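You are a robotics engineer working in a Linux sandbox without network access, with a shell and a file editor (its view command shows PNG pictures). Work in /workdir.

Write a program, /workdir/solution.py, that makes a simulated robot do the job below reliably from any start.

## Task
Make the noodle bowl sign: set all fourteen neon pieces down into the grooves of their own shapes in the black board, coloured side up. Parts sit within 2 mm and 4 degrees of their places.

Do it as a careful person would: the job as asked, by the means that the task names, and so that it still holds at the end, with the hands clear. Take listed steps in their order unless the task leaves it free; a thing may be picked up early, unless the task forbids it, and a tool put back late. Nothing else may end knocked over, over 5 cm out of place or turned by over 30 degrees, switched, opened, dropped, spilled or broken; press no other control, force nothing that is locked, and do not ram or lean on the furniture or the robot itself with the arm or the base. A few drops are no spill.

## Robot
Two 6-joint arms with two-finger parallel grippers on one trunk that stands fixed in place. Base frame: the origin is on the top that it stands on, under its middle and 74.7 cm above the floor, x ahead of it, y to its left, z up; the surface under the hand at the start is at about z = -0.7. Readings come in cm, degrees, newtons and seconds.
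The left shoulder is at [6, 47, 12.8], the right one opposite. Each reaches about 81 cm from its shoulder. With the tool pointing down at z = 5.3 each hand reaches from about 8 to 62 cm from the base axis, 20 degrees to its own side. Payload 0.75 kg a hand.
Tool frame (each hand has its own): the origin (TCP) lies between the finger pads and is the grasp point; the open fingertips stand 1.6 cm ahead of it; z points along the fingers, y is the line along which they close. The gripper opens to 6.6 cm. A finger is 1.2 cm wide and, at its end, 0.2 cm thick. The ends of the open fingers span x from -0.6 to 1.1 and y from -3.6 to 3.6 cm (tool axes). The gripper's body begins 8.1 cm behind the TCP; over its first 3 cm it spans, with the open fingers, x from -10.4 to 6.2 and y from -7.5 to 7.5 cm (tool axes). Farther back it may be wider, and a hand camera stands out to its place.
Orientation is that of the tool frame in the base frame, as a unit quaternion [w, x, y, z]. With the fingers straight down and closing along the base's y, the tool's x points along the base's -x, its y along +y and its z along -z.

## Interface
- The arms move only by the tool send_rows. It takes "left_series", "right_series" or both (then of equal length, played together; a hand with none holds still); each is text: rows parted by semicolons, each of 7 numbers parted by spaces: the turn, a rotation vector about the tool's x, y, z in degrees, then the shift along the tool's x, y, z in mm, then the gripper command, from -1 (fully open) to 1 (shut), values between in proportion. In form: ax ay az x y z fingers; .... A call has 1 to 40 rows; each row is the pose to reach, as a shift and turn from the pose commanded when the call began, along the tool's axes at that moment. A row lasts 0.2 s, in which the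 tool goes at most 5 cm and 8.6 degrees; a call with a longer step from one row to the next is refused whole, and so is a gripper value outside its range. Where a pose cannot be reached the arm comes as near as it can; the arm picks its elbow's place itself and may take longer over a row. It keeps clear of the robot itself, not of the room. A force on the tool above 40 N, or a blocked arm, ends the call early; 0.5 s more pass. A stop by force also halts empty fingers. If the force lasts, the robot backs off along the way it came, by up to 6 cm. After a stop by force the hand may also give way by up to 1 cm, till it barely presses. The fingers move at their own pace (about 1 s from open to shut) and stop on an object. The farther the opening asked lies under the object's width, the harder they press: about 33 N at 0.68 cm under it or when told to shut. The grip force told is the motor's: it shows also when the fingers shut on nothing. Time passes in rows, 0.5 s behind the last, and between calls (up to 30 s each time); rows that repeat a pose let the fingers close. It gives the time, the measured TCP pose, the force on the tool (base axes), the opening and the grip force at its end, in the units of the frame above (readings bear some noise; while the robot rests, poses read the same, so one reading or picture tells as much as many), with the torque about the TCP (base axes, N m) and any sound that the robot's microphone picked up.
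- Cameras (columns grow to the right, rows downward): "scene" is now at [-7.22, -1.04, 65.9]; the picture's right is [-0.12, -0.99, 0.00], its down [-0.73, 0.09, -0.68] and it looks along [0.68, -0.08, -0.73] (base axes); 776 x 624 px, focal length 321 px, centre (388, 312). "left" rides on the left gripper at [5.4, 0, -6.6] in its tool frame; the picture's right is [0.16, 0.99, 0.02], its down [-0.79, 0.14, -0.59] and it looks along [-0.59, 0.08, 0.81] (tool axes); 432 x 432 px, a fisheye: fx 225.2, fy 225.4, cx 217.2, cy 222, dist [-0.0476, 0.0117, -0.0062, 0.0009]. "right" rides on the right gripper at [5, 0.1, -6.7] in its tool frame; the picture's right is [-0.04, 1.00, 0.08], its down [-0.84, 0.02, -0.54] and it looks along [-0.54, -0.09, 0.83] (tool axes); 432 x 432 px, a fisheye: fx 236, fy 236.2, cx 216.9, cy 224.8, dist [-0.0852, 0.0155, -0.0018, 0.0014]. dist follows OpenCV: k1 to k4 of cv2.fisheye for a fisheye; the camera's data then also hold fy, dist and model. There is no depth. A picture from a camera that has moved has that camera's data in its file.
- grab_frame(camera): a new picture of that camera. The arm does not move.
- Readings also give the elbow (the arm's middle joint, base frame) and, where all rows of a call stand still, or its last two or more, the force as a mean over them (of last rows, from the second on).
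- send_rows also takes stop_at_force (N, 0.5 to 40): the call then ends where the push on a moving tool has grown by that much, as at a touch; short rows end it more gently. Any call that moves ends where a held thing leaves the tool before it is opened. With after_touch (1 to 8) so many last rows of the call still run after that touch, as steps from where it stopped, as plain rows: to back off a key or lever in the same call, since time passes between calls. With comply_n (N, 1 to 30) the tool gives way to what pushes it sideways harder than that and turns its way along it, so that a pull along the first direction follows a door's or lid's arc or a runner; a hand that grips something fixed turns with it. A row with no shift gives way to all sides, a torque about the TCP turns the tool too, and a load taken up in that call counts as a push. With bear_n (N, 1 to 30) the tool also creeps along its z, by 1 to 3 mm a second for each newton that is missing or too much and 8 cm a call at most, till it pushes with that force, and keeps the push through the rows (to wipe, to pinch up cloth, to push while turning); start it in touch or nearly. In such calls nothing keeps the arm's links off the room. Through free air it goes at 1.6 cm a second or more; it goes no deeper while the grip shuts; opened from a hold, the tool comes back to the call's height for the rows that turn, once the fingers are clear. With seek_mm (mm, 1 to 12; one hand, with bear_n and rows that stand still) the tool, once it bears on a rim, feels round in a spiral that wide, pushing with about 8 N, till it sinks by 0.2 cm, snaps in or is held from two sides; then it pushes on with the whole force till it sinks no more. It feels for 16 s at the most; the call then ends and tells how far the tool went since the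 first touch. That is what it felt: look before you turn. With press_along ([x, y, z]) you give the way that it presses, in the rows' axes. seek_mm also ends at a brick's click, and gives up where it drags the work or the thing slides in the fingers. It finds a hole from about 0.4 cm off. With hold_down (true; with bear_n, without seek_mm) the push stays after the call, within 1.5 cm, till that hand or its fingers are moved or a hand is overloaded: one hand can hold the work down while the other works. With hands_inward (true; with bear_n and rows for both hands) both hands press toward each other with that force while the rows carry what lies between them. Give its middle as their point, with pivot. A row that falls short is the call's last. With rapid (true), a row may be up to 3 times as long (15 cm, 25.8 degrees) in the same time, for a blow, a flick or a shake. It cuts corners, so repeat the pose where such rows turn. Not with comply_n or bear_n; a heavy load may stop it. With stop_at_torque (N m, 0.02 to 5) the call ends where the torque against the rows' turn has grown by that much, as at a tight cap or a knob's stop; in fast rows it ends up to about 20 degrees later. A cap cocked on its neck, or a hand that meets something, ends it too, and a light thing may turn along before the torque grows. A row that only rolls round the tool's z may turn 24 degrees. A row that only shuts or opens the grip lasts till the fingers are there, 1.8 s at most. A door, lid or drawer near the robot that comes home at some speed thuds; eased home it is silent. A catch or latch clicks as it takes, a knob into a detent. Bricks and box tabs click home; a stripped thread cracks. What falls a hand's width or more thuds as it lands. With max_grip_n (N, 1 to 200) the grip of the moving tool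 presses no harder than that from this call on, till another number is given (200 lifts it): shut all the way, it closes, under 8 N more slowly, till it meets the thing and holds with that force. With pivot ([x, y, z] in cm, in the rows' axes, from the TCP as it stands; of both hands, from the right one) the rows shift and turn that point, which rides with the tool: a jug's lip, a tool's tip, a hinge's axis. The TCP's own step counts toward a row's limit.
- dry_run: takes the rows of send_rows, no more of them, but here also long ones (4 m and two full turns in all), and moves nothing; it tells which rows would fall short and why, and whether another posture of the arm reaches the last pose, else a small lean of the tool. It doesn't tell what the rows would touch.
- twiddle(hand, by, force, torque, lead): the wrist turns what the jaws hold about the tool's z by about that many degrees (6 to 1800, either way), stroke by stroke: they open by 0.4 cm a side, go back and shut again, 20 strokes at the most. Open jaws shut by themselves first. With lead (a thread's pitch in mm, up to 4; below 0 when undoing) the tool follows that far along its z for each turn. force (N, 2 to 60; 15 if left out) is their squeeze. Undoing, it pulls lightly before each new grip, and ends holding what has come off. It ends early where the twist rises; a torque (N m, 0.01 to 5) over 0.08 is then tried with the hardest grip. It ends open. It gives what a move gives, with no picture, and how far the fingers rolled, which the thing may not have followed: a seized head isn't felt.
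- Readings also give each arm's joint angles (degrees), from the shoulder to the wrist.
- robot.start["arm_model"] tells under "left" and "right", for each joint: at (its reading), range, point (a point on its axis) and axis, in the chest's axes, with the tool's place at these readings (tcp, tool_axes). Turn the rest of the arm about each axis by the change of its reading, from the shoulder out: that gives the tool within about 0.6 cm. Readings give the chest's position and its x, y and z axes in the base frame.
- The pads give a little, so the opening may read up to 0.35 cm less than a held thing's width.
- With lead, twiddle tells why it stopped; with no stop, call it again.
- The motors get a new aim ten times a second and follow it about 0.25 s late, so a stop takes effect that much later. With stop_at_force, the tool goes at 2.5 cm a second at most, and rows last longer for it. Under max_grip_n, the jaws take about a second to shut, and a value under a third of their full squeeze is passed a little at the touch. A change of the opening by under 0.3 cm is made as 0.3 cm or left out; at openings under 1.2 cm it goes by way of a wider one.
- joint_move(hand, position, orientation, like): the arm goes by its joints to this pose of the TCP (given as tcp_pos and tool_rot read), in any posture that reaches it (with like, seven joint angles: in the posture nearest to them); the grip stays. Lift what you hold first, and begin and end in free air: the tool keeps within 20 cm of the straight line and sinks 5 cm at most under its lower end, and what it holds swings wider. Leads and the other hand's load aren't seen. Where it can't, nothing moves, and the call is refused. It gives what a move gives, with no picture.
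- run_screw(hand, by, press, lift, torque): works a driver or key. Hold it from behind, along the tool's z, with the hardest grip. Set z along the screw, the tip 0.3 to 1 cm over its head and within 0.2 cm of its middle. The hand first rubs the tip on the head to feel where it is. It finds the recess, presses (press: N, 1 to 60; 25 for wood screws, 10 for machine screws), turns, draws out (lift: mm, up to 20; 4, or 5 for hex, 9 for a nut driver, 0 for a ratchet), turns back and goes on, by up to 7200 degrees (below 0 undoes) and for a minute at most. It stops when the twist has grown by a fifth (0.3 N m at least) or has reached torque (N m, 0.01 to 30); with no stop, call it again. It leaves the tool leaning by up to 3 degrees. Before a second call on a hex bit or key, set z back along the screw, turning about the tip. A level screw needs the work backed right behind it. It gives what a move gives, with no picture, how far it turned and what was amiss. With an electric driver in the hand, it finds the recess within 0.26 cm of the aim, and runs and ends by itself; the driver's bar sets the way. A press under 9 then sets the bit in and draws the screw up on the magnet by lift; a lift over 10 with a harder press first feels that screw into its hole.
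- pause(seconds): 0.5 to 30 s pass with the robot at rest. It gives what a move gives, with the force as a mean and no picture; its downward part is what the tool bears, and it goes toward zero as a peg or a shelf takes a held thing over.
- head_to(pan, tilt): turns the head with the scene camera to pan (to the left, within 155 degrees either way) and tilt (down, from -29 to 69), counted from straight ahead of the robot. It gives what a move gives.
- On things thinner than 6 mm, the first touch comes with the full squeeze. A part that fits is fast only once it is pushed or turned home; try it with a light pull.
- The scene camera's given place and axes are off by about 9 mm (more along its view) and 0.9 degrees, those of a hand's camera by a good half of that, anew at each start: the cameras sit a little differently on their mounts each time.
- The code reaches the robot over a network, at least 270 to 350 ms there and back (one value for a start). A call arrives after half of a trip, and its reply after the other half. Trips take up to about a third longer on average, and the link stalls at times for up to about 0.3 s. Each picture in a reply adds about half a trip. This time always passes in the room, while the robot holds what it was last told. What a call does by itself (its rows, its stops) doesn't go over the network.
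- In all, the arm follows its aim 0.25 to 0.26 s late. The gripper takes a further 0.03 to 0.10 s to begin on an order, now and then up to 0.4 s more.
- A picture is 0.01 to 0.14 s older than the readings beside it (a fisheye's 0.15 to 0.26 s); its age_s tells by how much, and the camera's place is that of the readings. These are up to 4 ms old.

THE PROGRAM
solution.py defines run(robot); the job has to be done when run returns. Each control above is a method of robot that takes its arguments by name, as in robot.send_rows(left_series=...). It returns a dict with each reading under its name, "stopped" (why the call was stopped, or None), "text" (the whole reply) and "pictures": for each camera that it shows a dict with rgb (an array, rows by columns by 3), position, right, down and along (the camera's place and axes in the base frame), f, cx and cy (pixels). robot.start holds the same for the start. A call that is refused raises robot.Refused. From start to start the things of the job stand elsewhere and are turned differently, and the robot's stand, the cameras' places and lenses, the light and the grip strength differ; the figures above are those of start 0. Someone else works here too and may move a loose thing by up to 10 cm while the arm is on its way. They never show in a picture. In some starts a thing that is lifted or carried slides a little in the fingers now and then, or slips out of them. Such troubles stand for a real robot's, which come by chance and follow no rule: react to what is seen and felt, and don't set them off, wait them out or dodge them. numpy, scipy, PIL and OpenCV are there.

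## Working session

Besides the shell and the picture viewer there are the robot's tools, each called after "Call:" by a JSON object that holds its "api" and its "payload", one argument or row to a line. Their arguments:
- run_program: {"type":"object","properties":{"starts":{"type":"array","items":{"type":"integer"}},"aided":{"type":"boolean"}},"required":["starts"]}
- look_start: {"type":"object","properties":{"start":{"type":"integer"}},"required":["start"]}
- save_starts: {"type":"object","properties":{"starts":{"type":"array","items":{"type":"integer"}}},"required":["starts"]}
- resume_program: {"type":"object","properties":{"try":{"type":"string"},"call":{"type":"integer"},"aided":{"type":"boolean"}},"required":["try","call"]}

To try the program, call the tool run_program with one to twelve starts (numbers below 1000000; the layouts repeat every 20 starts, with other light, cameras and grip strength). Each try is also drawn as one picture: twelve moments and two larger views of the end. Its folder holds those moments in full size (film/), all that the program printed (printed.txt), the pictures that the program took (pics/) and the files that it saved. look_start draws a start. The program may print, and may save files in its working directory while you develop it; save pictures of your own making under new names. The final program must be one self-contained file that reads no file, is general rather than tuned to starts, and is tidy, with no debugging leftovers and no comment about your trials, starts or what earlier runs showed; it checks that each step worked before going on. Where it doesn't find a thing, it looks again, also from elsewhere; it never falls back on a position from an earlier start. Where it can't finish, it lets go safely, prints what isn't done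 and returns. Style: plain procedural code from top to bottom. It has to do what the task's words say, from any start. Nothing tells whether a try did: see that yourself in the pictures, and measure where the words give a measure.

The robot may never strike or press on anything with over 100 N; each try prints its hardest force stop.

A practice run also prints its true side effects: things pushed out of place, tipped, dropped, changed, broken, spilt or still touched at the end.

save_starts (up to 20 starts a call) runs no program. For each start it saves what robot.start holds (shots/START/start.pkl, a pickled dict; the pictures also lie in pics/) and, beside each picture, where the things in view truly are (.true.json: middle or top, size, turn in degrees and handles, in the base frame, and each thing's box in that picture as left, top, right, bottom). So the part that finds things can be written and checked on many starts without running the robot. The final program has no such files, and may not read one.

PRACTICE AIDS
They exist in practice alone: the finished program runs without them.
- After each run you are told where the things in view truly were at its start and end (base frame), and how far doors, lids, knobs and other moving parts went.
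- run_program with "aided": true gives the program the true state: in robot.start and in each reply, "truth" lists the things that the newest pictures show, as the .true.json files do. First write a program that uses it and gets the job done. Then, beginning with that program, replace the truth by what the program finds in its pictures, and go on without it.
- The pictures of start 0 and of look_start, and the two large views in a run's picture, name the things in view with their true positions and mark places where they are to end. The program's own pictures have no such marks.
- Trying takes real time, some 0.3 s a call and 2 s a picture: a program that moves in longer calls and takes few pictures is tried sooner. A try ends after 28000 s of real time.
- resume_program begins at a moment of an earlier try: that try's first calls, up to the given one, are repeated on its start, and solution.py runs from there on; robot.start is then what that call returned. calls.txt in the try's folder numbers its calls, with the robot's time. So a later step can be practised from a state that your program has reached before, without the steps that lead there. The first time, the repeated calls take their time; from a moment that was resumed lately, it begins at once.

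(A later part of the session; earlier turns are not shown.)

```bash
cd /workdir && ls && wc -l src/*.py && cat mk.sh && cat src/a_geometry.py
```

```text
__pycache__
an1.py
an2.py
an3.py
an4.py
an5.py
an6.py
an_col.py
an_j.py
an_keep.py
an_map.py
an_prof.py
an_slide.py
avg.py
ba.pkl
ba.py
calls.py
dev.py
devtail.py
drops.py
ed.py
ends.py
ev.py
exp_head.py
lib0.py
lint.py
mk.sh
mkpairs.py
mkset.py
pairs
pics
poses.pkl
runs
sets
shots
show.py
solution.py
src
src_v1
src_v2
start0
t_board.py
t_cal.py
t_col.py
t_conf.py
t_held.py
t_pair.py
t_pair2.py
t_pc.py
t_plan.py
t_search.py
t_var.py
t_white.py
v
views0.pkl
x_drop.py
x_map.py
  254 src/a_geometry.py
  218 src/b_vision.py
  142 src/c_pieces.py
  281 src/d_arm.py
  141 src/e_plan.py
  230 src/f_look.py
  202 src/g_job.py
 1468 total
#!/bin/bash
cd /workdir
if [ "$1" = final ]; then cat src/*.py | grep -v '#dev$' > solution.py; else cat src/*.py devtail.py $1 > solution.py; fi
python3 -m py_compile solution.py && wc -l solution.py
"""Set the fourteen neon pieces of the noodle bowl sign into their grooves.

Lengths are in cm and angles in radians. Unless told otherwise, poses are 4x4 matrices in the board's frame:
its origin is the middle of the board's top and z points up. The grooves serve as the pattern on which the
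arms and cameras are calibrated, so that every later reading and picture can be given in that frame.
"""
import cv2
import numpy as np
from scipy.optimize import least_squares
from scipy.spatial import cKDTree
from scipy.spatial.transform import Rotation

DEG = np.pi / 180
inv = np.linalg.inv
norm = np.linalg.norm

# ---------------------------------------------------------------- the sign's design, at scale 1

BOARD_HALF = np.array([19.0, 16.0])
BOARD_THICKNESS = 1.2
GROOVE_DEPTH = 0.6
GROOVE_PLAY = 0.06
HALF_WIDTH = 0.6
PIECE_HEIGHT = 1.92
CORE_HEIGHT = 1.35
TRAY_FLOOR = 0.4
# The coloured part of a piece's cross-section, as (across, up); a pale strip lies below it.
PROFILE = np.array([(0.6, 0.52), (0.6, 1.41), (0.53, 1.63), (0.3, 1.85), (0.0, 1.92),
                    (-0.3, 1.85), (-0.53, 1.63), (-0.6, 1.41), (-0.6, 0.52)])


def oval(a, b, degrees, middle=(0, 0)):
    return [(middle[0] + a * np.cos(d * DEG), middle[1] + b * np.sin(d * DEG)) for d in degrees]


def bar(length):
    return [[(-length / 2, 0), (length / 2, 0)]]


# kind: (colour, whether a half turn leaves it the same, centre lines)
KINDS = {
    "bowl arc": ("red", False, [oval(9.2, 7.5, np.linspace(184, 356, 9), (0, 5))]),
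    "rim bar": ("red", True, bar(20)),
    "foot bar": ("red", True, bar(7.5)),
    "long bar": ("green", True, bar(27)),
    "chopstick": ("yellow", True, bar(12.5)),
    "zigzag": ("blue", False, [[(-4.4, 0.5), (-2.2, -0.5), (0, 0.5), (2.2, -0.5), (4.4, 0.5)]]),
    "steam wave": ("white", True, [[(0, -3.4), (-0.693, -2.267), (-0.693, -1.133),
                                    (0.693, 1.133), (0.693, 2.267), (0, 3.4)]]),
    "letter P": ("pink", False, [[(-1.5, -4.3), (-1.5, 2.9)],
                                 [(-1.5, 2.3)] + oval(1.7, 1.7, (90, 45, 0, -45, -90), (1, 0.6)) + [(-1.5, -1.1)]]),
    "letter H": ("pink", True, [[(-2, -3.6), (-2, 3.6)], [(2, -3.6), (2, 3.6)], [(-2, 0), (2, 0)]]),
    "letter O": ("pink", False, [oval(2.2, 2.9, range(0, 361, 36)), [(1.9, 1.6), (3.4, 2.1), (3.8, 3.6)]]),
    "accent hook": ("orange", False, [[(-1.4, 0.4), (-0.3, 1.0), (0.7, 0.4), (0.6, -0.6), (-0.3, -1.5)]]),
}
# Narrow pieces can fall on their side: (turn in degrees that lays that side along x, height of the middle then).
SIDES = {"rim bar": (0, 0.6), "foot bar": (0, 0.6), "long bar": (0, 0.6), "chopstick": (0, 0.6),
         "zigzag": (0, 1.16), "steam wave": (101, 1.09)}
# (kind, x, y, turn in degrees) of each groove
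GROOVES = [
    ("bowl arc", -7, -8.1, 0), ("rim bar", -7, -0.6, 0), ("foot bar", -7, -13.8, 0), ("long bar", 8, 0, 90),
    ("chopstick", -1.6, 8.6, 68), ("chopstick", 1.8, 7.8, 63), ("zigzag", -7, -5, 0),
    ("steam wave", -15.5, 7.5, 0), ("steam wave", -11.5, 9.8, 0), ("steam wave", -7.5, 7.5, 0),
    ("letter P", 13.5, 11.5, 0), ("letter H", 13.9, 1.8, 0), ("letter O", 13.7, -11.2, 0),
    ("accent hook", 13.6, -4.8, 0),
]

# ---------------------------------------------------------------- poses


def pose(rotation=None, position=(0, 0, 0)):
    result = np.eye(4)
    if rotation is not None:
        result[:3, :3] = rotation
    result[:3, 3] = position
    return result


def spin(axis, angle):
    """Rotation matrices about the x (0), y (1) or z (2) axis, for one angle or an array of them."""
    angle = np.asarray(angle, float)
    i, j = (axis + 1) % 3, (axis + 2) % 3
    result = np.zeros(angle.shape + (3, 3))
    result[..., axis, axis] = 1
    result[..., i, i] = result[..., j, j] = np.cos(angle)
    result[..., j, i] = np.sin(angle)
    result[..., i, j] = -np.sin(angle)
    return result


def flat(x, y, z, yaw=0.0):
    return pose(spin(2, yaw), (x, y, z))


def yaw_of(where):
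    return np.arctan2(where[1, 0], where[0, 0])


def lean_of(where):
    return np.arccos(np.clip(where[2, 2], -1, 1))


def raised(where, height):
    return flat(0, 0, height) @ where


def swung(where, pivot, turn):
    """A pose turned about a point by a rotation vector."""
    return from_six([*pivot, *turn]) @ inv(pose(position=pivot)) @ where


def from_six(six):
    return pose(Rotation.from_rotvec(six[3:]).as_matrix(), six[:3])


def to_six(where):
    return np.concatenate([where[..., :3, 3], Rotation.from_matrix(where[..., :3, :3]).as_rotvec()], -1)


def apply(where, points):
    return np.asarray(points, float) @ where[:3, :3].T + where[:3, 3]


def unit(vectors):
    return vectors / (norm(vectors, axis=-1, keepdims=True) + 1e-12)


def at_height(points, z):
    points = np.asarray(points, float)
    return np.concatenate([points[..., :2], np.broadcast_to(z, points.shape[:-1])[..., None]], -1)

# ---------------------------------------------------------------- models of the pieces and the board


def mitre(line):
    """A centre line's nodes, its segments' directions, the sideways offset per unit width at each node,
    and whether it is a closed ring."""
    nodes = at_height(line, 0)
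    closed = norm(nodes[0] - nodes[-1]) < 1e-6
    along = unit(np.diff(nodes, axis=0))
    left = np.cross([0, 0, 1], along)
    before = np.vstack([left[-1 if closed else 0], left])
    after = np.vstack([left, left[0 if closed else -1]])
    return nodes, along, (before + after) / (1 + (before * after).sum(1))[:, None], closed


def spread(a, b, step, margin=0.0):
    """Points about a step apart between a and b, keeping a margin from both."""
    length = norm(b - a)
    margin = min(margin, length / 2)
    count = max(1, round((length - 2 * margin) / step))
    return a + np.outer(margin + (np.arange(count) + 0.5) / count * (length - 2 * margin), (b - a) / length)


def split_blocks(rings):
    """Short convex blocks that fill the space between successive cross-sections."""
    blocks = []
    for a, b in zip(rings, rings[1:]):
        cuts = np.linspace(a, b, 2 + int(norm(b[0] - a[0]) / 1.5))
        blocks += [np.vstack(pair) for pair in zip(cuts, cuts[1:])]
    return blocks


def sample_tube(line, profile):
    """Samples of a profile swept along a centre line: edges (point, direction, both faces' normals), blocks,
    spine and the outline of the sole."""
    edges, spine, sole = [], [], []
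    slope, count = np.roll(profile, -1, axis=0) - profile, len(profile)
    nodes, along, offset, closed = mitre(line)
    rings = at_height(nodes[:, None] + offset[:, None] * profile[None, :, :1], profile[:, 1])
    faces = unit(at_height(np.cross([0, 0, 1], along)[:, None] * slope[None, :, 1:], -slope[:, 0]))
    bands = [faces[-1] if closed else np.tile(-along[0], (count, 1)), *faces, np.tile(along[-1], (count, 1))]
    for k in range(count):
        for i in range(len(along)):
            edges += [(point, along[i], faces[i, k - 1], faces[i, k])
                      for point in spread(rings[i, k], rings[i + 1, k], 0.22, 0.04)]
        for i in range(len(nodes) - closed):
            a, b = rings[i, k], rings[i, (k + 1) % count]
            edges += [(point, unit(b - a), bands[i][k], bands[i + 1][k]) for point in spread(a, b, 0.14, 0.03)]
    for i in range(len(along)):
        spine += list(spread(nodes[i], nodes[i + 1], 0.25))
        corners = at_height([rings[i, 0], rings[i + 1, 0], rings[i + 1, -1], rings[i, -1]], 0)
        for a, b in zip(corners, np.roll(corners, -1, axis=0)):
            sole += [a, *spread(a, b, 0.3)]
    return edges, split_blocks(rings), spine, sole


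def build_shape(kind, scale, side=0):
    """The model of a piece that stands upright, or lies on its right (1) or left (-1) side."""
    colour, half_turn, lines = KINDS[kind]
    profile, posture = PROFILE * scale, np.eye(4)
    if colour == "white":
        profile[[0, -1], 1] = 0
    if side:
        turn, height = SIDES[kind]
        posture = pose(spin(0, side * np.pi / 2) @ spin(2, turn * DEG), (0, side * CORE_HEIGHT * scale, height * scale))
    tubes = [sample_tube(np.multiply(line, scale), profile) for line in lines]
    edges, blocks, spine, sole = (np.concatenate(part) for part in zip(*tubes))
    edges = np.hstack([apply(posture, edges[:, :1]), edges[:, 1:] @ posture[:3, :3].T])
    core = apply(posture, at_height(spine, CORE_HEIGHT * scale))
    if side:
        sole = at_height(apply(posture, np.vstack([sole, at_height(sole, PIECE_HEIGHT * scale)])), 0)
    # Lower edges lie in shade and count for less; on white or behind the pale strip they do not show at all.
    upper = edges[:, 0, 2] > core[cKDTree(core).query(edges[:, 0])[1], 2] - 0.15
    trust = np.where(upper, 1, 0 if side or colour == "white" else 0.4)
    return {"kind": kind, "colour": colour, "scale": scale, "side": side, "posture": posture,
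            "half_turn": half_turn and not side, "straight": sum(map(len, lines)) == 2,
            "edges": edges[trust > 0], "trust": trust[trust > 0], "blocks": apply(posture, blocks),
            "core": core, "spine": at_height(core, 0), "sole": sole,
            "radius": norm(sole, axis=1).max(), "span": np.ptp(core, axis=0)[:2]}


def within(quads, points):
    """Which points lie in any of these anticlockwise quadrilaterals."""
    result = np.zeros(len(points), bool)
    for quad in quads:
        side = np.roll(quad, -1, axis=0) - quad
        to = points[:, None, :2] - quad[:, :2]
        result |= (side[:, 0] * to[..., 1] - side[:, 1] * to[..., 0] >= -1e-9).all(1)
    return result


def build_board(scale):
    """Samples (point, direction) of the grooves' walls and the board's rim, each with its dark side to the right."""
    quads, edges, owners = [], [], []
    for index, (kind, x, y, turn) in enumerate(GROOVES):
        for line in KINDS[kind][2]:
            nodes, along, offset, closed = mitre(apply(flat(x, y, 0, turn * DEG), at_height(line, 0)))
            if not closed:
                nodes[0] -= GROOVE_PLAY * along[0]
                nodes[-1] += GROOVE_PLAY * along[-1]
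            left, right = (nodes + side * (HALF_WIDTH + GROOVE_PLAY) * offset for side in (1, -1))
            for i in range(len(along)):
                quads.append([right[i], right[i + 1], left[i + 1], left[i]])
                for a, b in zip(quads[-1], np.roll(quads[-1], -1, axis=0)):
                    edges += [(point, unit(b - a)) for point in spread(a, b, 0.3, 0.1)]
        owners += [index] * (len(edges) - len(owners))
    corners = at_height(BOARD_HALF * [(-1, 1), (1, 1), (1, -1), (-1, -1)], 0)
    for a, b in zip(corners, np.roll(corners, -1, axis=0)):
        edges += [(point, unit(b - a)) for point in spread(a, b, 0.8, 0.5)]
    owners += [-1] * (len(edges) - len(owners))
    quads, edges = np.array(quads), np.array(edges)
    beyond = edges[:, 0] + 0.05 * np.cross(edges[:, 1], [0, 0, 1])
    real = ~within(quads, beyond + 0.12 * edges[:, 1]) & ~within(quads, beyond - 0.12 * edges[:, 1])
    blocks = [block for quad in quads for block in split_blocks([quad[[0, 3]], quad[[1, 2]]])]
    return {"scale": scale, "quads": quads * scale, "blocks": np.array(blocks) * scale,
            "points": edges[real, 0] * scale, "along": edges[real, 1], "owner": np.array(owners)[real]}


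def seat_of(index, scale):
    """The pose of a piece that lies in this groove."""
    _, x, y, turn = GROOVES[index]
    return flat(x * scale, y * scale, -GROOVE_DEPTH * scale, turn * DEG)
```

```bash
cd /workdir && cat src/b_vision.py
```

```text
# ---------------------------------------------------------------- pictures


def make_view(picture):
    """A picture made ready for measuring; "told" is the camera's pose as the robot gives it."""
    axes = np.array([picture["right"], picture["down"], picture["along"]], float).T
    told = pose(Rotation.from_matrix(axes).as_matrix(), picture["position"])
    rgb = cv2.GaussianBlur(np.asarray(picture["rgb"], np.float32), (0, 0), 0.7)
    free = np.zeros(rgb.shape[:2], np.uint8)
    free[3:-3, 3:-3] = 1
    if picture.get("dist") is not None:
        rows, columns = np.indices(free.shape)
        free[np.hypot(columns - picture["cx"], rows - picture["cy"]) > 0.512 * len(free)] = 0
    return {"rgb": rgb, "grey": rgb.mean(2), "free": free, "told": told, "pose": told, "dist": picture.get("dist"),
            "focal": np.array([picture["f"], picture.get("fy", picture["f"])]),
            "centre": np.array([picture["cx"], picture["cy"]]), "maps": {}}


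def project(view, points):
    """Pixels of points given in the camera's own frame."""
    across, depth = points[..., :2], points[..., 2:]
    if view["dist"] is None:
        return view["centre"] + view["focal"] * across / np.maximum(depth, 1.0)
    radius = norm(across, axis=-1, keepdims=True) + 1e-9
    angle = np.arctan2(radius, depth)
    square = np.minimum(angle, 1.3) ** 2
    k1, k2, k3, k4 = view["dist"]
    bent = angle * (1 + square * (k1 + square * (k2 + square * (k3 + square * k4))))
    return view["centre"] + view["focal"] * across / radius * bent


def pixels_of(view, points):
    return project(view, apply(inv(view["pose"]), points))


def sample(image, pixels, how=cv2.INTER_LINEAR):
    """The image's values at an array of pixels; zero outside the image."""
    grid = np.asarray(pixels, np.float32)
    if grid.size == 0:
        return np.zeros(grid.shape[:-1] + image.shape[2:], image.dtype)
    values = cv2.remap(image, grid.reshape(len(grid), -1, 2), None, how)
    return values.reshape(grid.shape[:-1] + image.shape[2:])


def is_set(mask, pixels):
    return sample(mask, pixels, cv2.INTER_NEAREST) > 0


def fill_hulls(size, groups):
    mask = np.zeros(size, np.uint8)
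    for group in np.round(np.clip(groups, -5000, 5000) * 8).astype(np.int32):
        cv2.fillConvexPoly(mask, cv2.convexHull(group), 1, shift=3)
    return mask


def grow(mask, pixels):
    return cv2.dilate(mask, cv2.getStructuringElement(cv2.MORPH_ELLIPSE, (2 * pixels + 1, 2 * pixels + 1)))


def silhouette(view, blocks, where):
    return fill_hulls(view["free"].shape, pixels_of(view, apply(where, blocks)))


def without(view, things, margin=3):
    """The same view with these (blocks, pose) pairs blanked out."""
    hidden = np.zeros_like(view["free"])
    for blocks, where in things:
        hidden |= silhouette(view, blocks, where)
    return dict(view, free=view["free"] & (1 - grow(hidden, margin)))


def plan_pixels(view, low, high, z, step):
    """The pixel of each cell of a level grid; x runs along its columns and y along its rows."""
    grid = np.stack(np.meshgrid(np.arange(low[0], high[0], step), np.arange(low[1], high[1], step)), -1)
    return pixels_of(view, at_height(grid, z))

# ---------------------------------------------------------------- fitting outlines to pictures


def project_edges(view, where, points, along, outward):
    """Pixels and outward picture normals of edge samples, and how far they move along those normals
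    per cm of the samples' own movement."""
    to_camera = inv(view["pose"]) @ where
    local = apply(to_camera, points)
    pixels = project(view, local)
    slopes = np.stack([project(view, local + 0.01 * axis) - pixels for axis in to_camera[:3, :3].T], -1) / 0.01
    normals = unit(np.einsum("nij,nj->ni", slopes, along)[:, ::-1] * [1, -1])
    gain = np.einsum("ni,nij->nj", normals, slopes)
    sign = np.sign((gain * outward).sum(1))[:, None]
    return pixels, normals * sign, gain * sign


def cross_cuts(image, pixels, normals, reach):
    """The image along each normal in half-pixel steps, to 2.5 pixels beyond the reach."""
    steps = np.arange(-reach - 2.5, reach + 2.6, 0.5)
    return sample(image, pixels[:, None] + normals[:, None] * steps[:, None], cv2.INTER_CUBIC)


def locate_steps(slope, merit, reach, least):
    """Offset of the most telling peak of the slope in each cut; NaN where none reaches the least merit."""
    steps = np.arange(-reach, reach + 0.1, 0.5)
    before, here, after = slope[:, :-2], slope[:, 1:-1], slope[:, 2:]
    merit = merit[:, 1:-1] * ((here >= before) & (here >= after))
    best = np.arange(len(slope)), (merit * (1 - 0.6 * (steps / reach) ** 2)).argmax(1)
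    bend = np.minimum(before[best] - 2 * here[best] + after[best], -1e-6)
    return np.where(merit[best] > least, steps[best[1]] + 0.25 * (before[best] - after[best]) / bend, np.nan)


def fit_pose(start, measure, sigma, reaches, pivot=(0, 0, 0)):
    """Move a model from its start pose till its edges lie on those that measure(pose, reach) lists.

    sigma is the expected shift and turn about the pivot, in the model's own axes."""
    where, about = start, pose(position=pivot)
    prior = np.diag(1 / np.square(sigma))
    for reach in reaches:
        points, gain, offsets = (np.concatenate(part) for part in zip(*measure(where, reach)))
        seen = np.isfinite(offsets)
        rows, found = np.hstack([gain, np.cross(points - pivot, gain)])[seen], offsets[seen]
        so_far = to_six(inv(start @ about) @ where @ about)
        step = np.zeros(6)
        for width in np.linspace(0.6, 0.2, 4) * reach:
            weights = 1 / (1 + ((found - rows @ step) / width) ** 2) ** 2 / (0.5 * reach) ** 2
            certainty = (rows.T * weights) @ rows
            step = np.linalg.solve(certainty + prior, rows.T @ (weights * found) - prior @ so_far)
        where = where @ about @ from_six(step) @ inv(about)
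    hits = int((abs(found - rows @ step) < 0.4 * reach).sum())
    return {"pose": where, "count": len(offsets), "hits": hits, "share": hits / max(len(offsets), 1),
            "doubt": np.sqrt(np.diag(inv(certainty + prior))), "moved": so_far + step,  #dev
            "certainty": certainty}

# ---------------------------------------------------------------- the board in pictures


def visible_board_edges(board, camera):
    """The borders of the pale groove floors from this camera position: a near wall's top or a far wall's foot."""
    points, along, rim = board["points"], board["along"], board["owner"] < 0
    outward = np.cross(along, [0, 0, 1])
    depth = GROOVE_DEPTH * board["scale"]
    far = ((camera - points) * outward).sum(1) < 0
    shift = (camera - points) * depth / camera[2] * np.where(far, 1, -1)[:, None]
    seen = np.where(rim, ~far, within(board["quads"], points - 0.35 * outward + shift))
    return at_height(points, -depth * far)[seen], along[seen], outward[seen]


def measure_board(view, edges, where, reach):
    points, along, outward = edges
    pixels, normals, gain = project_edges(view, where, points, along, outward)
    usable = is_set(view["free"], pixels) & ((gain * outward).sum(1) > (2 if view["dist"] is None else 4))
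    cuts = cross_cuts(view["grey"], pixels[usable], normals[usable], reach)
    drop = cuts[:, 3:-5] - cuts[:, 5:-3]
    return points[usable], gain[usable], locate_steps(drop, drop, reach, 3.5)


def fit_camera(view, board, sigma, reaches):
    """The fit of the board's edges in a view, with the camera pose that it implies."""
    edges = visible_board_edges(board, view["pose"][:3, 3])
    fit = fit_pose(np.eye(4), lambda where, reach: [measure_board(view, edges, where, reach)],
                   np.repeat(sigma, 3), reaches, view["pose"][:3, 3])
    fit["camera"] = inv(fit["pose"]) @ view["pose"]
    return fit


def match_board(view, low, high, yaws, scales):
    """Where the groove pattern best matches the view, laid out flat at z = 0: (score, pose, scale), best first."""
    step = 0.4
    pixels = plan_pixels(view, low, high, -0.3, step)
    pale = np.log(sample(view["rgb"].min(2), pixels) + 25)
    ridges = np.minimum(cv2.morphologyEx(pale, cv2.MORPH_TOPHAT, np.ones((7, 7), np.uint8)), 0.5)
    ridges = cv2.GaussianBlur(ridges * is_set(view["free"], pixels), (0, 0), 1.0)
    quads, half, matches = build_board(1.0)["quads"], 66, []
    for scale in scales:
        for yaw in yaws:
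            drawn = apply(flat(0, 0, 0, yaw), quads * scale)[..., :2] / step + half
            pattern = fill_hulls((2 * half + 1, 2 * half + 1), drawn).astype(np.float32)
            pattern -= cv2.GaussianBlur(pattern, (0, 0), 4)
            _, score, _, cell = cv2.minMaxLoc(cv2.matchTemplate(ridges, pattern / norm(pattern), cv2.TM_CCORR))
            matches.append((score, flat(*(low + (np.array(cell) + half) * step), 0, yaw), scale))
    return sorted(matches, key=lambda match: -match[0])


def settle_camera(view, board, camera):
    """The fit of a camera from a rough pose, or None if the board's edges do not bear it out."""
    wide = (5, 4, 3) if view["dist"] is None else (14, 14, 12, 10, 8, 6)
    for reaches in (wide, wide[-2:] + (3, 2, 2)):
        fit = fit_camera(dict(view, pose=camera), board, (3, 8 * DEG), reaches)
        camera = fit["camera"]
    return fit if fit["hits"] > 150 and fit["share"] > 0.6 else None


def find_board(view):
    """The scene camera's fit over the board, at scale 1, or None."""
    matches = match_board(view, np.array([-5, -55]), (90, 55), np.arange(0, 360, 4) * DEG, (0.92, 1.0, 1.08))
    for _, where, scale in matches[:4]:
        camera = inv(where) @ view["told"]
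        fit = settle_camera(view, build_board(1.0), pose(camera[:3, :3], camera[:3, 3] / scale))
        if fit:
            return fit
    return None


def find_hand_camera(view, board):
    """The fit of a hand camera whose pose may be many degrees off, or None."""
    fit = settle_camera(view, board, view["pose"])
    leans = sorted(((a, b) for a in (0, -5, 5) for b in (0, -5, 5)), key=norm)
    while not fit and leans:
        lean = Rotation.from_rotvec([*leans.pop(0), 0], degrees=True).as_matrix()
        camera = pose(lean @ view["pose"][:3, :3], view["pose"][:3, 3])
        matches = match_board(dict(view, pose=camera), np.array([-33, -33]), (33, 33),
                              np.arange(-10, 11, 2.5) * DEG, [board["scale"]])
        fit = settle_camera(view, board, inv(matches[0][1]) @ camera)
    return fit


def groove_colour(view, board):
    """The colour of the grey groove floors, which gives a camera's colour cast."""
    pixels = pixels_of(view, at_height(board["blocks"].mean(1), -0.3))
    return np.median(sample(view["rgb"], pixels[is_set(view["free"], pixels)]), axis=0)
```

```bash
cd /workdir && cat src/c_pieces.py
```

```text
# ---------------------------------------------------------------- the pieces in pictures

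# colour: (hue, its tolerance, least saturation)
COLOURS = {"red": (4, 19, 0.32), "orange": (25, 18, 0.32), "yellow": (55, 22, 0.28),
           "green": (135, 45, 0.2), "blue": (220, 30, 0.28), "pink": (-47, 46, 0.15)}


def ramp(values, middle, width):
    return np.clip((values - middle) / width + 0.5, 0, 1)


def balance(rgb, white):
    """Pixels freed of the camera's colour cast, so that the groove floors read 1 and burnt-out spots stay white."""
    return np.stack([np.interp(rgb[..., k], (0, min(white[k], 245), 255), (0, 1, 280 / white.min()))
                     for k in range(3)], -1).astype(np.float32)


def likeness(balanced, colour):
    """How well white-balanced pixels could be of this colour in some light, from 0 to 1."""
    hue, saturation, value = cv2.split(cv2.cvtColor(np.maximum(balanced, 1e-3), cv2.COLOR_RGB2HSV))
    if colour == "white":
        return ramp(saturation, 0.25, -0.1) * ramp(value, 0.4, 0.2)
    middle, tolerance, palest = COLOURS[colour]
    return (ramp(abs((hue - middle + 180) % 360 - 180), tolerance, -8) * ramp(saturation, palest, 0.12)
            * ramp(value, 0.18, 0.1))


def purity(balanced, colour):
    """What sets a piece off from its surroundings, whatever the light: its depth of colour, or its whiteness."""
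    if colour == "white":
        return 0.5 * np.log(np.maximum(balanced.min(-1), 0) + 0.1)
    tint = balanced @ np.cos((COLOURS[colour][0] - np.array([0, 120, 240], np.float32)) * DEG)
    return tint / (balanced.max(-1) + 0.2)


def measure_piece(view, shape, where, reach):
    points, along, face, other = shape["edges"].transpose(1, 0, 2)
    sight = (inv(where) @ view["pose"])[:3, 3] - points
    outline = (sight * face).sum(1) * (sight * other).sum(1) < 0
    pixels, normals, gain = project_edges(view, where, points[outline], along[outline], (face + other)[outline])
    usable = is_set(view["free"], pixels) & ~is_set(silhouette(view, shape["blocks"], where), pixels + 2.5 * normals)
    if not usable.any():
        return np.zeros((0, 3)), np.zeros((0, 3)), np.zeros(0)
    cuts = cross_cuts(view["rgb"], pixels[usable], normals[usable], reach)
    balanced = balance(cuts, view["white"])
    pure, like = purity(balanced, shape["colour"]), likeness(balanced, shape["colour"])
    change = (cuts[:, 3:-5] - cuts[:, 5:-3]) / view["white"]
    if shape["colour"] == "white":
        slope = change[..., 2]
    else:
        slope, pure = change.std(2), pure * (0.6 + 0.4 * like)
    merit = (pure[:, 2:-6] - pure[:, 6:-2]) * np.maximum(like[:, :-8], like[:, 2:-6])
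    trust = shape["trust"][outline][usable]
    return points[outline][usable], gain[usable] * trust[:, None], locate_steps(slope, merit, reach, 0.025) * trust


def fit_piece(views, shape, start, sigma, reaches, pivot=(0, 0, 1)):
    return fit_pose(start, lambda where, reach: [measure_piece(view, shape, where, reach) for view in views],
                    sigma, reaches, pivot)


def colour_map(view, colour):
    """For every pixel, how much it looks like a narrow thing of this colour."""
    if colour not in view["maps"]:
        balanced = balance(view["rgb"], view["white"])
        size = 2 * int(1.3 * view["focal"][0] / max(view["pose"][2, 3] - 1, 6)) + 1
        ridges = cv2.morphologyEx(purity(balanced, colour), cv2.MORPH_TOPHAT, np.ones((size, size), np.uint8))
        view["maps"][colour] = likeness(balanced, colour) * ramp(ridges, 0.14, 0.18)
    return view["maps"][colour]


def share_in_colour(view, colour, points):
    """How many of these points are in view, and how many of those show this colour."""
    pixels = pixels_of(view, points)
    seen = is_set(view["free"], pixels)
    if not seen.any():
        return 0.0, 0.0
    return seen.mean(), (sample(colour_map(view, colour), pixels[seen]) > 0.3).mean()


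def judge(view, shape, where):
    return share_in_colour(view, shape["colour"], apply(where, shape["core"]))


def ending_of(views, shape, where):
    """For what looks straight from above: 1 if it is seen to stop at both ends, -1 if its colour runs on past one,
    and 0 if one is hidden."""
    if not (shape["straight"] or shape["side"]):
        return 1
    ends = shape["core"][[0, -1], None]
    beyond = apply(where, ends + np.sign(ends) * [(0.5, 0, 0), (0.8, 0, 0), (1.1, 0, 0)])
    stops = runs = np.zeros(2, bool)
    for view in views:
        pixels = pixels_of(view, beyond)
        free, coloured = is_set(view["free"], pixels), sample(colour_map(view, shape["colour"]), pixels) > 0.3
        stops, runs = stops | (free & ~coloured).any(1), runs | (free & coloured).all(1)
    return np.where(stops, 1, -1 * runs).min()


def on_board(points, scale, margin=0.0):
    return (abs(np.asarray(points)[..., :2]) < BOARD_HALF * scale - margin).all(-1)


def level_at(points, scale):
    """The height at which loose pieces rest: the board's top or a tray's floor."""
    return np.where(on_board(points, scale), 0, TRAY_FLOOR - BOARD_THICKNESS * scale)


def match_piece(view, shape):
    """Likely resting poses of a piece below the camera, best first."""
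    step, scale, (x, y, height) = 0.3, shape["scale"], view["pose"][:3, 3]
    half = int(shape["radius"] / step) + 5
    ticks = np.arange(-1.1 * height, 1.1 * height, step)
    grid = np.stack(np.meshgrid(x + ticks, y + ticks), -1)
    pixels = pixels_of(view, at_height(grid, level_at(grid, scale) + shape["core"][:, 2].mean()))
    like = sample(colour_map(view, shape["colour"]), pixels)
    evidence = ((like - 0.3) * is_set(view["free"], pixels)).astype(np.float32)
    evidence = cv2.copyMakeBorder(evidence, half, half, half, half, cv2.BORDER_CONSTANT)
    full_turn, matches = np.pi * (1 if shape["half_turn"] else 2), []
    for yaw in np.arange(0, full_turn, min(0.6 / shape["radius"], 10 * DEG)):
        drawn = apply(flat(0, 0, 0, yaw), shape["blocks"])[..., :2] / step + half
        body = fill_hulls((2 * half + 1, 2 * half + 1), drawn)
        pattern = (1.5 * body - 0.5 * grow(body, 3)).astype(np.float32) / body.sum()
        _, score, _, cell = cv2.minMaxLoc(cv2.matchTemplate(evidence, pattern.astype(np.float32), cv2.TM_CCORR))
        spot = grid[cell[1], cell[0]]
        matches.append((score, flat(*spot, level_at(spot, scale), yaw)))
    return [where for score, where in sorted(matches, key=lambda match: -match[0])[:4] if score > 0.25]


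def confirm_piece(views, shape, where):
    """The fit of a resting piece near this pose, or None if the pictures do not bear it out.

    Only a pair of views can tell its height and lean, and a narrow piece's roll does not show at all."""
    rise, leans = (0.6, np.where(shape["span"][::-1] > 1.7, 8, 0.5)) if len(views) > 1 else (0.1, np.full(2, 0.5))
    fit = fit_piece(views, shape, where, (0.6, 0.6, rise, *leans * DEG, 8 * DEG), (14, 10, 8, 6, 4, 3, 2, 2))
    fit["seen"], filled = np.mean([judge(view, shape, fit["pose"]) for view in views], axis=0)
    fit["ending"] = ending_of(views, shape, fit["pose"])
    floor = -(GROOVE_DEPTH if on_board(where[:3, 3], shape["scale"], 1) else BOARD_THICKNESS) * shape["scale"]
    fit["filled"] = filled; LAST[:] = [fit]  #dev
    shows = fit["seen"] > 0.4 and filled > 0.75 and fit["share"] > 0.62 and fit["ending"] >= 0
    return fit if shows and fit["pose"][2, 3] > floor - 0.5 else None
```

```bash
cd /workdir && cat src/d_arm.py
```

```text
# ---------------------------------------------------------------- the arms' geometry

UPPER_ARM = np.array([5.96, 0, 30.0])
FOREARM = 30.0
HAND_LENGTH = 19.97
ELBOW_SET = np.arctan2(UPPER_ARM[0], UPPER_ARM[2])
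JOINT_LOW = np.array([-120, -85, 25, -120, 15, -166]) * DEG
JOINT_HIGH = np.array([120, 66, 170, 120, 118, 166]) * DEG
WIDE_OPEN = 6.6
# How far each joint gives per N cm.
GIVE = 1 / np.array([10000, 30000, 38000, 3000, 14000, 3000])
# Expected errors of an arm's model: its base, its joints' zeros, its camera's mount, the droop of its wrist.
MODEL_SIGMA = np.array([2.0] * 3 + [3 * DEG] * 3 + [2 * DEG] * 3 + [6 * DEG] * 3
                       + [0.5] * 3 + [1 * DEG] * 3 + [0.4 * DEG])


def shoulder_of(side):
    return np.array([6, -47 * side, 12.8])


def forward(side, joints):
    """Tool poses in the base frame for joint angles; side is -1 for the left arm and 1 for the right."""
    waist, lift, elbow, roll, bend, twist = np.moveaxis(joints, -1, 0)
    upper = spin(2, side * waist) @ spin(1, lift)
    fore = upper @ spin(1, elbow)
    result = np.tile(np.eye(4), waist.shape + (1, 1))
    result[..., :3, :3] = fore @ spin(2, side * roll) @ spin(1, bend) @ spin(2, side * twist)
    wrist = shoulder_of(side) + upper @ UPPER_ARM + FOREARM * fore[..., 2]
    result[..., :3, 3] = wrist + HAND_LENGTH * result[..., :3, 2]
    return result


def backward(side, tool):
    """Joint angles for tool poses in the base frame; beyond its reach the arm is stretched out."""
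    wrist = tool[..., :3, 3] - HAND_LENGTH * tool[..., :3, 2] - shoulder_of(side)
    upper = norm(UPPER_ARM)
    crook = np.arccos(np.clip(((wrist ** 2).sum(-1) - upper ** 2 - FOREARM ** 2) / (2 * upper * FOREARM), -1, 1))
    waist = np.arctan2(wrist[..., 1], wrist[..., 0])
    slant = (np.arctan2(norm(wrist[..., :2], axis=-1), wrist[..., 2])
             - np.arctan2(FOREARM * np.sin(crook), upper + FOREARM * np.cos(crook)))
    hand = np.swapaxes(spin(2, waist) @ spin(1, slant + crook), -1, -2) @ tool[..., :3, :3]
    return np.stack([side * waist, slant - ELBOW_SET, crook + ELBOW_SET,
                     side * np.arctan2(hand[..., 1, 2], hand[..., 0, 2]), np.arccos(np.clip(hand[..., 2, 2], -1, 1)),
                     side * np.arctan2(hand[..., 2, 1], -hand[..., 2, 0])], -1)


def tool_at(arm, joints):
    """Where the tool truly is at these joint readings."""
    true = joints + arm["model"][6:12]
    true[..., 4] += arm["model"][18] * np.sin(joints[..., [1, 2, 4]].sum(-1))
    return arm["base"] @ from_six(arm["model"][:6]) @ forward(arm["side"], true)


def joints_for(arm, tool):
    """The joint readings at which the tool truly has this pose."""
    joints = backward(arm["side"], inv(arm["base"] @ from_six(arm["model"][:6])) @ tool) - arm["model"][6:12]
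    joints[..., 4] -= arm["model"][18] * np.sin(joints[..., [1, 2, 4]].sum(-1))
    return joints


def tool_of(arm):
    return tool_at(arm, arm["joints"])


def mount_of(arm):
    return from_six(arm["model"][12:18]) @ arm["mount"]


def room_of(joints):
    """How much nearer the gripper could come to the arm's own base; it gets nearer if it leans away from it."""
    tool = forward(1, joints)
    outward = tool[..., :2, 3] - shoulder_of(1)[:2]
    lean = (tool[..., :2, 2] * unit(outward)).sum(-1)
    return norm(outward, axis=-1) - 18.8 - np.maximum(7 * lean, 18 * lean)


def slack_of(joints):
    """How far the arm is from the nearest of its limits, as an angle."""
    return np.minimum(np.minimum(joints - JOINT_LOW, JOINT_HIGH - joints).min(-1), 8 * DEG * room_of(joints))


def lags_at(joints):
    """How far each joint droops from its command under the arm's weight, and how far friction lets it trail."""
    upper, fore, hand = np.sin([joints[1] + ELBOW_SET, joints[1] + joints[2], joints[1] + joints[2] + joints[4]])
    droop = [0, 0.79 * upper + 0.75 * fore + 0.22 * hand, 0.55 * fore + 0.16 * hand, 0, 0.4 * hand, 0]
    return np.array(droop) * DEG, np.array([0.22, 0.49 + 0.42 * max(upper, 0), 0.45, 0.18, 0.12, 0.4]) * DEG


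def pointing_down(position, yaw, tilt=0.0):
    """A tool pose whose camera side faces the given way; a positive tilt raises the camera."""
    return pose(spin(2, yaw) @ spin(0, np.pi) @ spin(1, tilt), position)


def finger_blocks(width):
    """The fingers as they show in pictures: convex blocks in the tool's frame."""
    sections = [(1.5, -0.15, 0.9, 0.2), (-3.0, -0.75, 2.1, 1.4), (-4.2, -1.2, 2.4, 3.3), (-8.0, -1.5, 2.6, 3.3)]
    rings = [[(x, width / 2 + y, z) for x in (back, front) for y in (0, thick)] for z, back, front, thick in sections]
    blocks = np.array([a + b for a, b in zip(rings, rings[1:])])
    return np.vstack([blocks, blocks * [1, -1, 1]])

# ---------------------------------------------------------------- moving


def told_tool(reply, hand):
    w, x, y, z = reply[hand + "_tool_rot"]
    return pose(Rotation.from_quat([x, y, z, w]).as_matrix(), reply[hand + "_tcp_pos"])


def take_readings(arm, reply):
    arm["joints"] = backward(arm["side"], told_tool(reply, arm["hand"]))
    arm["width"] = reply[arm["hand"] + "_gripper_width"]


def make_arm(robot, hand):
    tool = told_tool(robot.start, hand)
    arm = {"robot": robot, "hand": hand, "side": 1 if hand == "right" else -1, "base": np.eye(4),
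           "model": np.zeros(len(MODEL_SIGMA)), "mount": inv(tool) @ make_view(robot.start["pictures"][hand])["told"],
           "command": tool, "adrift": True, "lead": np.zeros(6), "opening": WIDE_OPEN, "parked": False,
           "sightings": [], "white": None}
    take_readings(arm, robot.start)
    return arm


def restate_command(arm):
    """Rows count from the commanded pose. After a stop that is only roughly known, so it is set anew in free air."""
    if arm["adrift"]:
        x, y, z, w = Rotation.from_matrix(arm["command"][:3, :3]).as_quat().tolist()
        try:
            take_readings(arm, arm["robot"].joint_move(
                hand=arm["hand"], position=arm["command"][:3, 3].tolist(), orientation=[w, x, y, z],
                like=np.insert(arm["joints"] / DEG, 2, 0).tolist()))
        except arm["robot"].Refused:
            return
        arm["adrift"] = False


def between(start, end, step, swing=5 * DEG):
    """Poses from start (left out) to end, at most a step and a swing apart."""
    turn = to_six(inv(start) @ end)[3:]
    count = 1 + int(max(norm(end[:3, 3] - start[:3, 3]) / step, norm(turn) / swing))
    return [pose(start[:3, :3] @ Rotation.from_rotvec(turn * share).as_matrix(),
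                 start[:3, 3] + share * (end[:3, 3] - start[:3, 3])) for share in np.arange(1, count + 1) / count]


def send(arm, commands, openings=None):
    """Play these joint commands, as a rule one a row. Tells whether they ran to their end."""
    openings = np.broadcast_to(arm["opening"] if openings is None else openings, len(commands))
    rows = []
    for goal, opening in zip(forward(arm["side"], np.array(commands)), openings):
        rows += [(step, opening) for step in between(rows[-1][0] if rows else arm["command"], goal, 4.5, 8 * DEG)]
    for first in range(0, len(rows), 40):
        series = []
        for step, opening in rows[first:first + 40]:
            six = to_six(inv(arm["command"]) @ step)
            values = (*six[3:] / DEG, *six[:3] * 10, 1 - 2 * opening / WIDE_OPEN)
            series.append(" ".join(f"{value:.3f}" for value in values))
        reply = arm["robot"].send_rows(**{arm["hand"] + "_series": ";".join(series)})
        take_readings(arm, reply)
        arm["command"], arm["opening"] = step, opening
        if reply["stopped"] or "out of reach" in reply["text"]:
            arm["command"] = forward(arm["side"], arm["joints"] - lags_at(arm["joints"])[0])
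            arm["adrift"], arm["lead"] = True, np.zeros(6)
            return False
    return True


def set_fingers(arm, opening):
    return send(arm, [backward(arm["side"], arm["command"])] * 3, opening)


def follow(arm, path, openings=None, pushes=0.0):
    """Move the tool through these true poses, leading each joint by its droop, by most of its friction
    and by what it gives under a downward push in N."""
    commands, before = [], arm["joints"]
    for joints, push in zip(joints_for(arm, np.array(path)), np.broadcast_to(pushes, len(path))):
        levers = (forward(arm["side"], joints)[2, 3] - forward(arm["side"], joints + 1e-4 * np.eye(6))[:, 2, 3]) / 1e-4
        droop, friction = lags_at(joints)
        arm["lead"] = 0.8 * friction * np.clip((joints - before) / (0.03 * DEG), -1, 1)
        commands.append(joints - droop + arm["lead"] + push * levers * GIVE)
        before = joints
    return send(arm, commands, openings)


def miss_of(arm, target, radius=5.0):
    """How far points within a radius of the tool are from where the target would have them."""
    six = to_six(inv(target) @ tool_of(arm))
    return max(norm(six[:3]), radius * norm(six[3:]))


def settle(arm, target, tries):
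    """Nudge the joints through their friction toward the target. Tells whether the tool has got there."""
    wanted = joints_for(arm, target)
    droop, friction = lags_at(wanted)
    for _ in range(tries):
        if miss_of(arm, target) < 0.12:
            break
        error = wanted - arm["joints"]
        lead = np.where(error * arm["lead"] > 0, arm["lead"] + 0.8 * error, 0.8 * friction * np.sign(error))
        lead = np.clip(lead, -friction - 0.6 * DEG, friction + 0.6 * DEG)
        arm["lead"] = lead * (abs(error) * (50, 50, 35, 20, 20, 5) > 0.04)
        if not send(arm, [wanted - droop + arm["lead"]] * 2):
            return False
    return miss_of(arm, target) < 0.35


def toward_shoulder(arm, position):
    return unit(at_height(apply(arm["base"], shoulder_of(arm["side"])) - position, 0))


def within_reach(arm, target):
    """The target, moved toward or away from the shoulder as far as the arm needs, and kept inside its limits."""
    inward = 0.25 * toward_shoulder(arm, target[:3, 3])
    choices = np.tile(target, (200, 1, 1))
    choices[:, :3, 3] += np.outer(sorted(range(-80, 120), key=abs), inward)
    joints = joints_for(arm, choices)
    nearest = np.argmax((joints[:, 2] > JOINT_LOW[2]) & (room_of(joints) > 0))
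    return tool_at(arm, np.clip(joints[nearest], JOINT_LOW, JOINT_HIGH))


def go_straight(arm, target, step):
    return follow(arm, between(tool_of(arm), target, step))


def fly(arm, path, openings=None):
    """Follow a path that ends in free air, as nearly as the arm can."""
    done = follow(arm, [within_reach(arm, tool) for tool in path], openings)
    if done:
        restate_command(arm)
    return done


def travel(arm, target):
    """Take the empty hand to a pose above the work, by a way that stays well over the pieces, and open it."""
    start, target = tool_of(arm), within_reach(arm, target)
    height = min(10, 4 + 0.4 * miss_of(arm, target, 15))
    up, over = (within_reach(arm, raised(end, max(0, height - end[2, 3]))) for end in (start, target))
    first, last = joints_for(arm, up), joints_for(arm, over)
    fine = tool_at(arm, np.linspace(first, last, 21))
    pace = 20 * to_six(inv(fine[:-1]) @ fine[1:])
    count = 2 + int(max(norm(pace[:, :3], axis=1).max() / 3, norm(pace[:, 3:], axis=1).max() / (7 * DEG)))
    rise = between(start, up, 2)
    rest = [*tool_at(arm, np.linspace(first, last, count)[1:]), *between(over, target, 2), target]
    return fly(arm, rise + rest, [arm["opening"]] * len(rise) + [WIDE_OPEN] * len(rest))

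# ---------------------------------------------------------------- calibration


def hand_view(arm):
    """A new picture of this arm's camera, posed by the arm's model, with the fingers blanked out."""
    view = make_view(arm["robot"].grab_frame(camera=arm["hand"])["pictures"][arm["hand"]])
    arm["joints"] = backward(arm["side"], view["told"] @ inv(arm["mount"]))
    view.update(pose=tool_of(arm) @ mount_of(arm), joints=arm["joints"], white=arm["white"])
    return without(view, [(finger_blocks(arm["width"]), tool_of(arm))], 4 if len(arm["sightings"]) > 5 else 16)


def note_sighting(arm, view, fit, scale):
    """Keep a camera pose that was measured on the board, at scale 1, with weights for how well it is known."""
    spread_of_fit = inv(fit["certainty"] + np.eye(6)) + np.diag(np.repeat([0.03, 0.1 * DEG], 3) ** 2)
    camera = pose(fit["camera"][:3, :3], fit["camera"][:3, 3] / scale)
    arm["sightings"].append((view["joints"], camera, np.linalg.cholesky(inv(spread_of_fit)).T))


def solve_models(arms, scale, scale_sigma):
    """Fit the arms' models to all their sightings. Returns the board's scale."""
    arms = [arm for arm in arms if arm["sightings"]]
    data = [[np.array(part) for part in zip(*arm["sightings"])] for arm in arms]

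    def errors(unknowns):
        parts = []
        for arm, (joints, seen, weights), model in zip(arms, data, unknowns[1:].reshape(len(arms), -1)):
            arm["model"] = model * MODEL_SIGMA
            cameras = tool_at(arm, joints) @ mount_of(arm)
            shifts = cameras[:, :3, 3] - seen[:, :3, 3] * (scale + unknowns[0] * scale_sigma)
            turns = Rotation.from_matrix(cameras[:, :3, :3] @ seen[:, :3, :3].transpose(0, 2, 1)).as_rotvec()
            parts.append(3 * np.arcsinh(np.einsum("nij,nj->ni", weights, np.hstack([shifts, turns])).ravel() / 3))
        return np.concatenate([unknowns, *parts])

    best = least_squares(errors, np.concatenate([[0], *(arm["model"] / MODEL_SIGMA for arm in arms)]), method="lm").x
    errors(best)
    return scale + best[0] * scale_sigma
```

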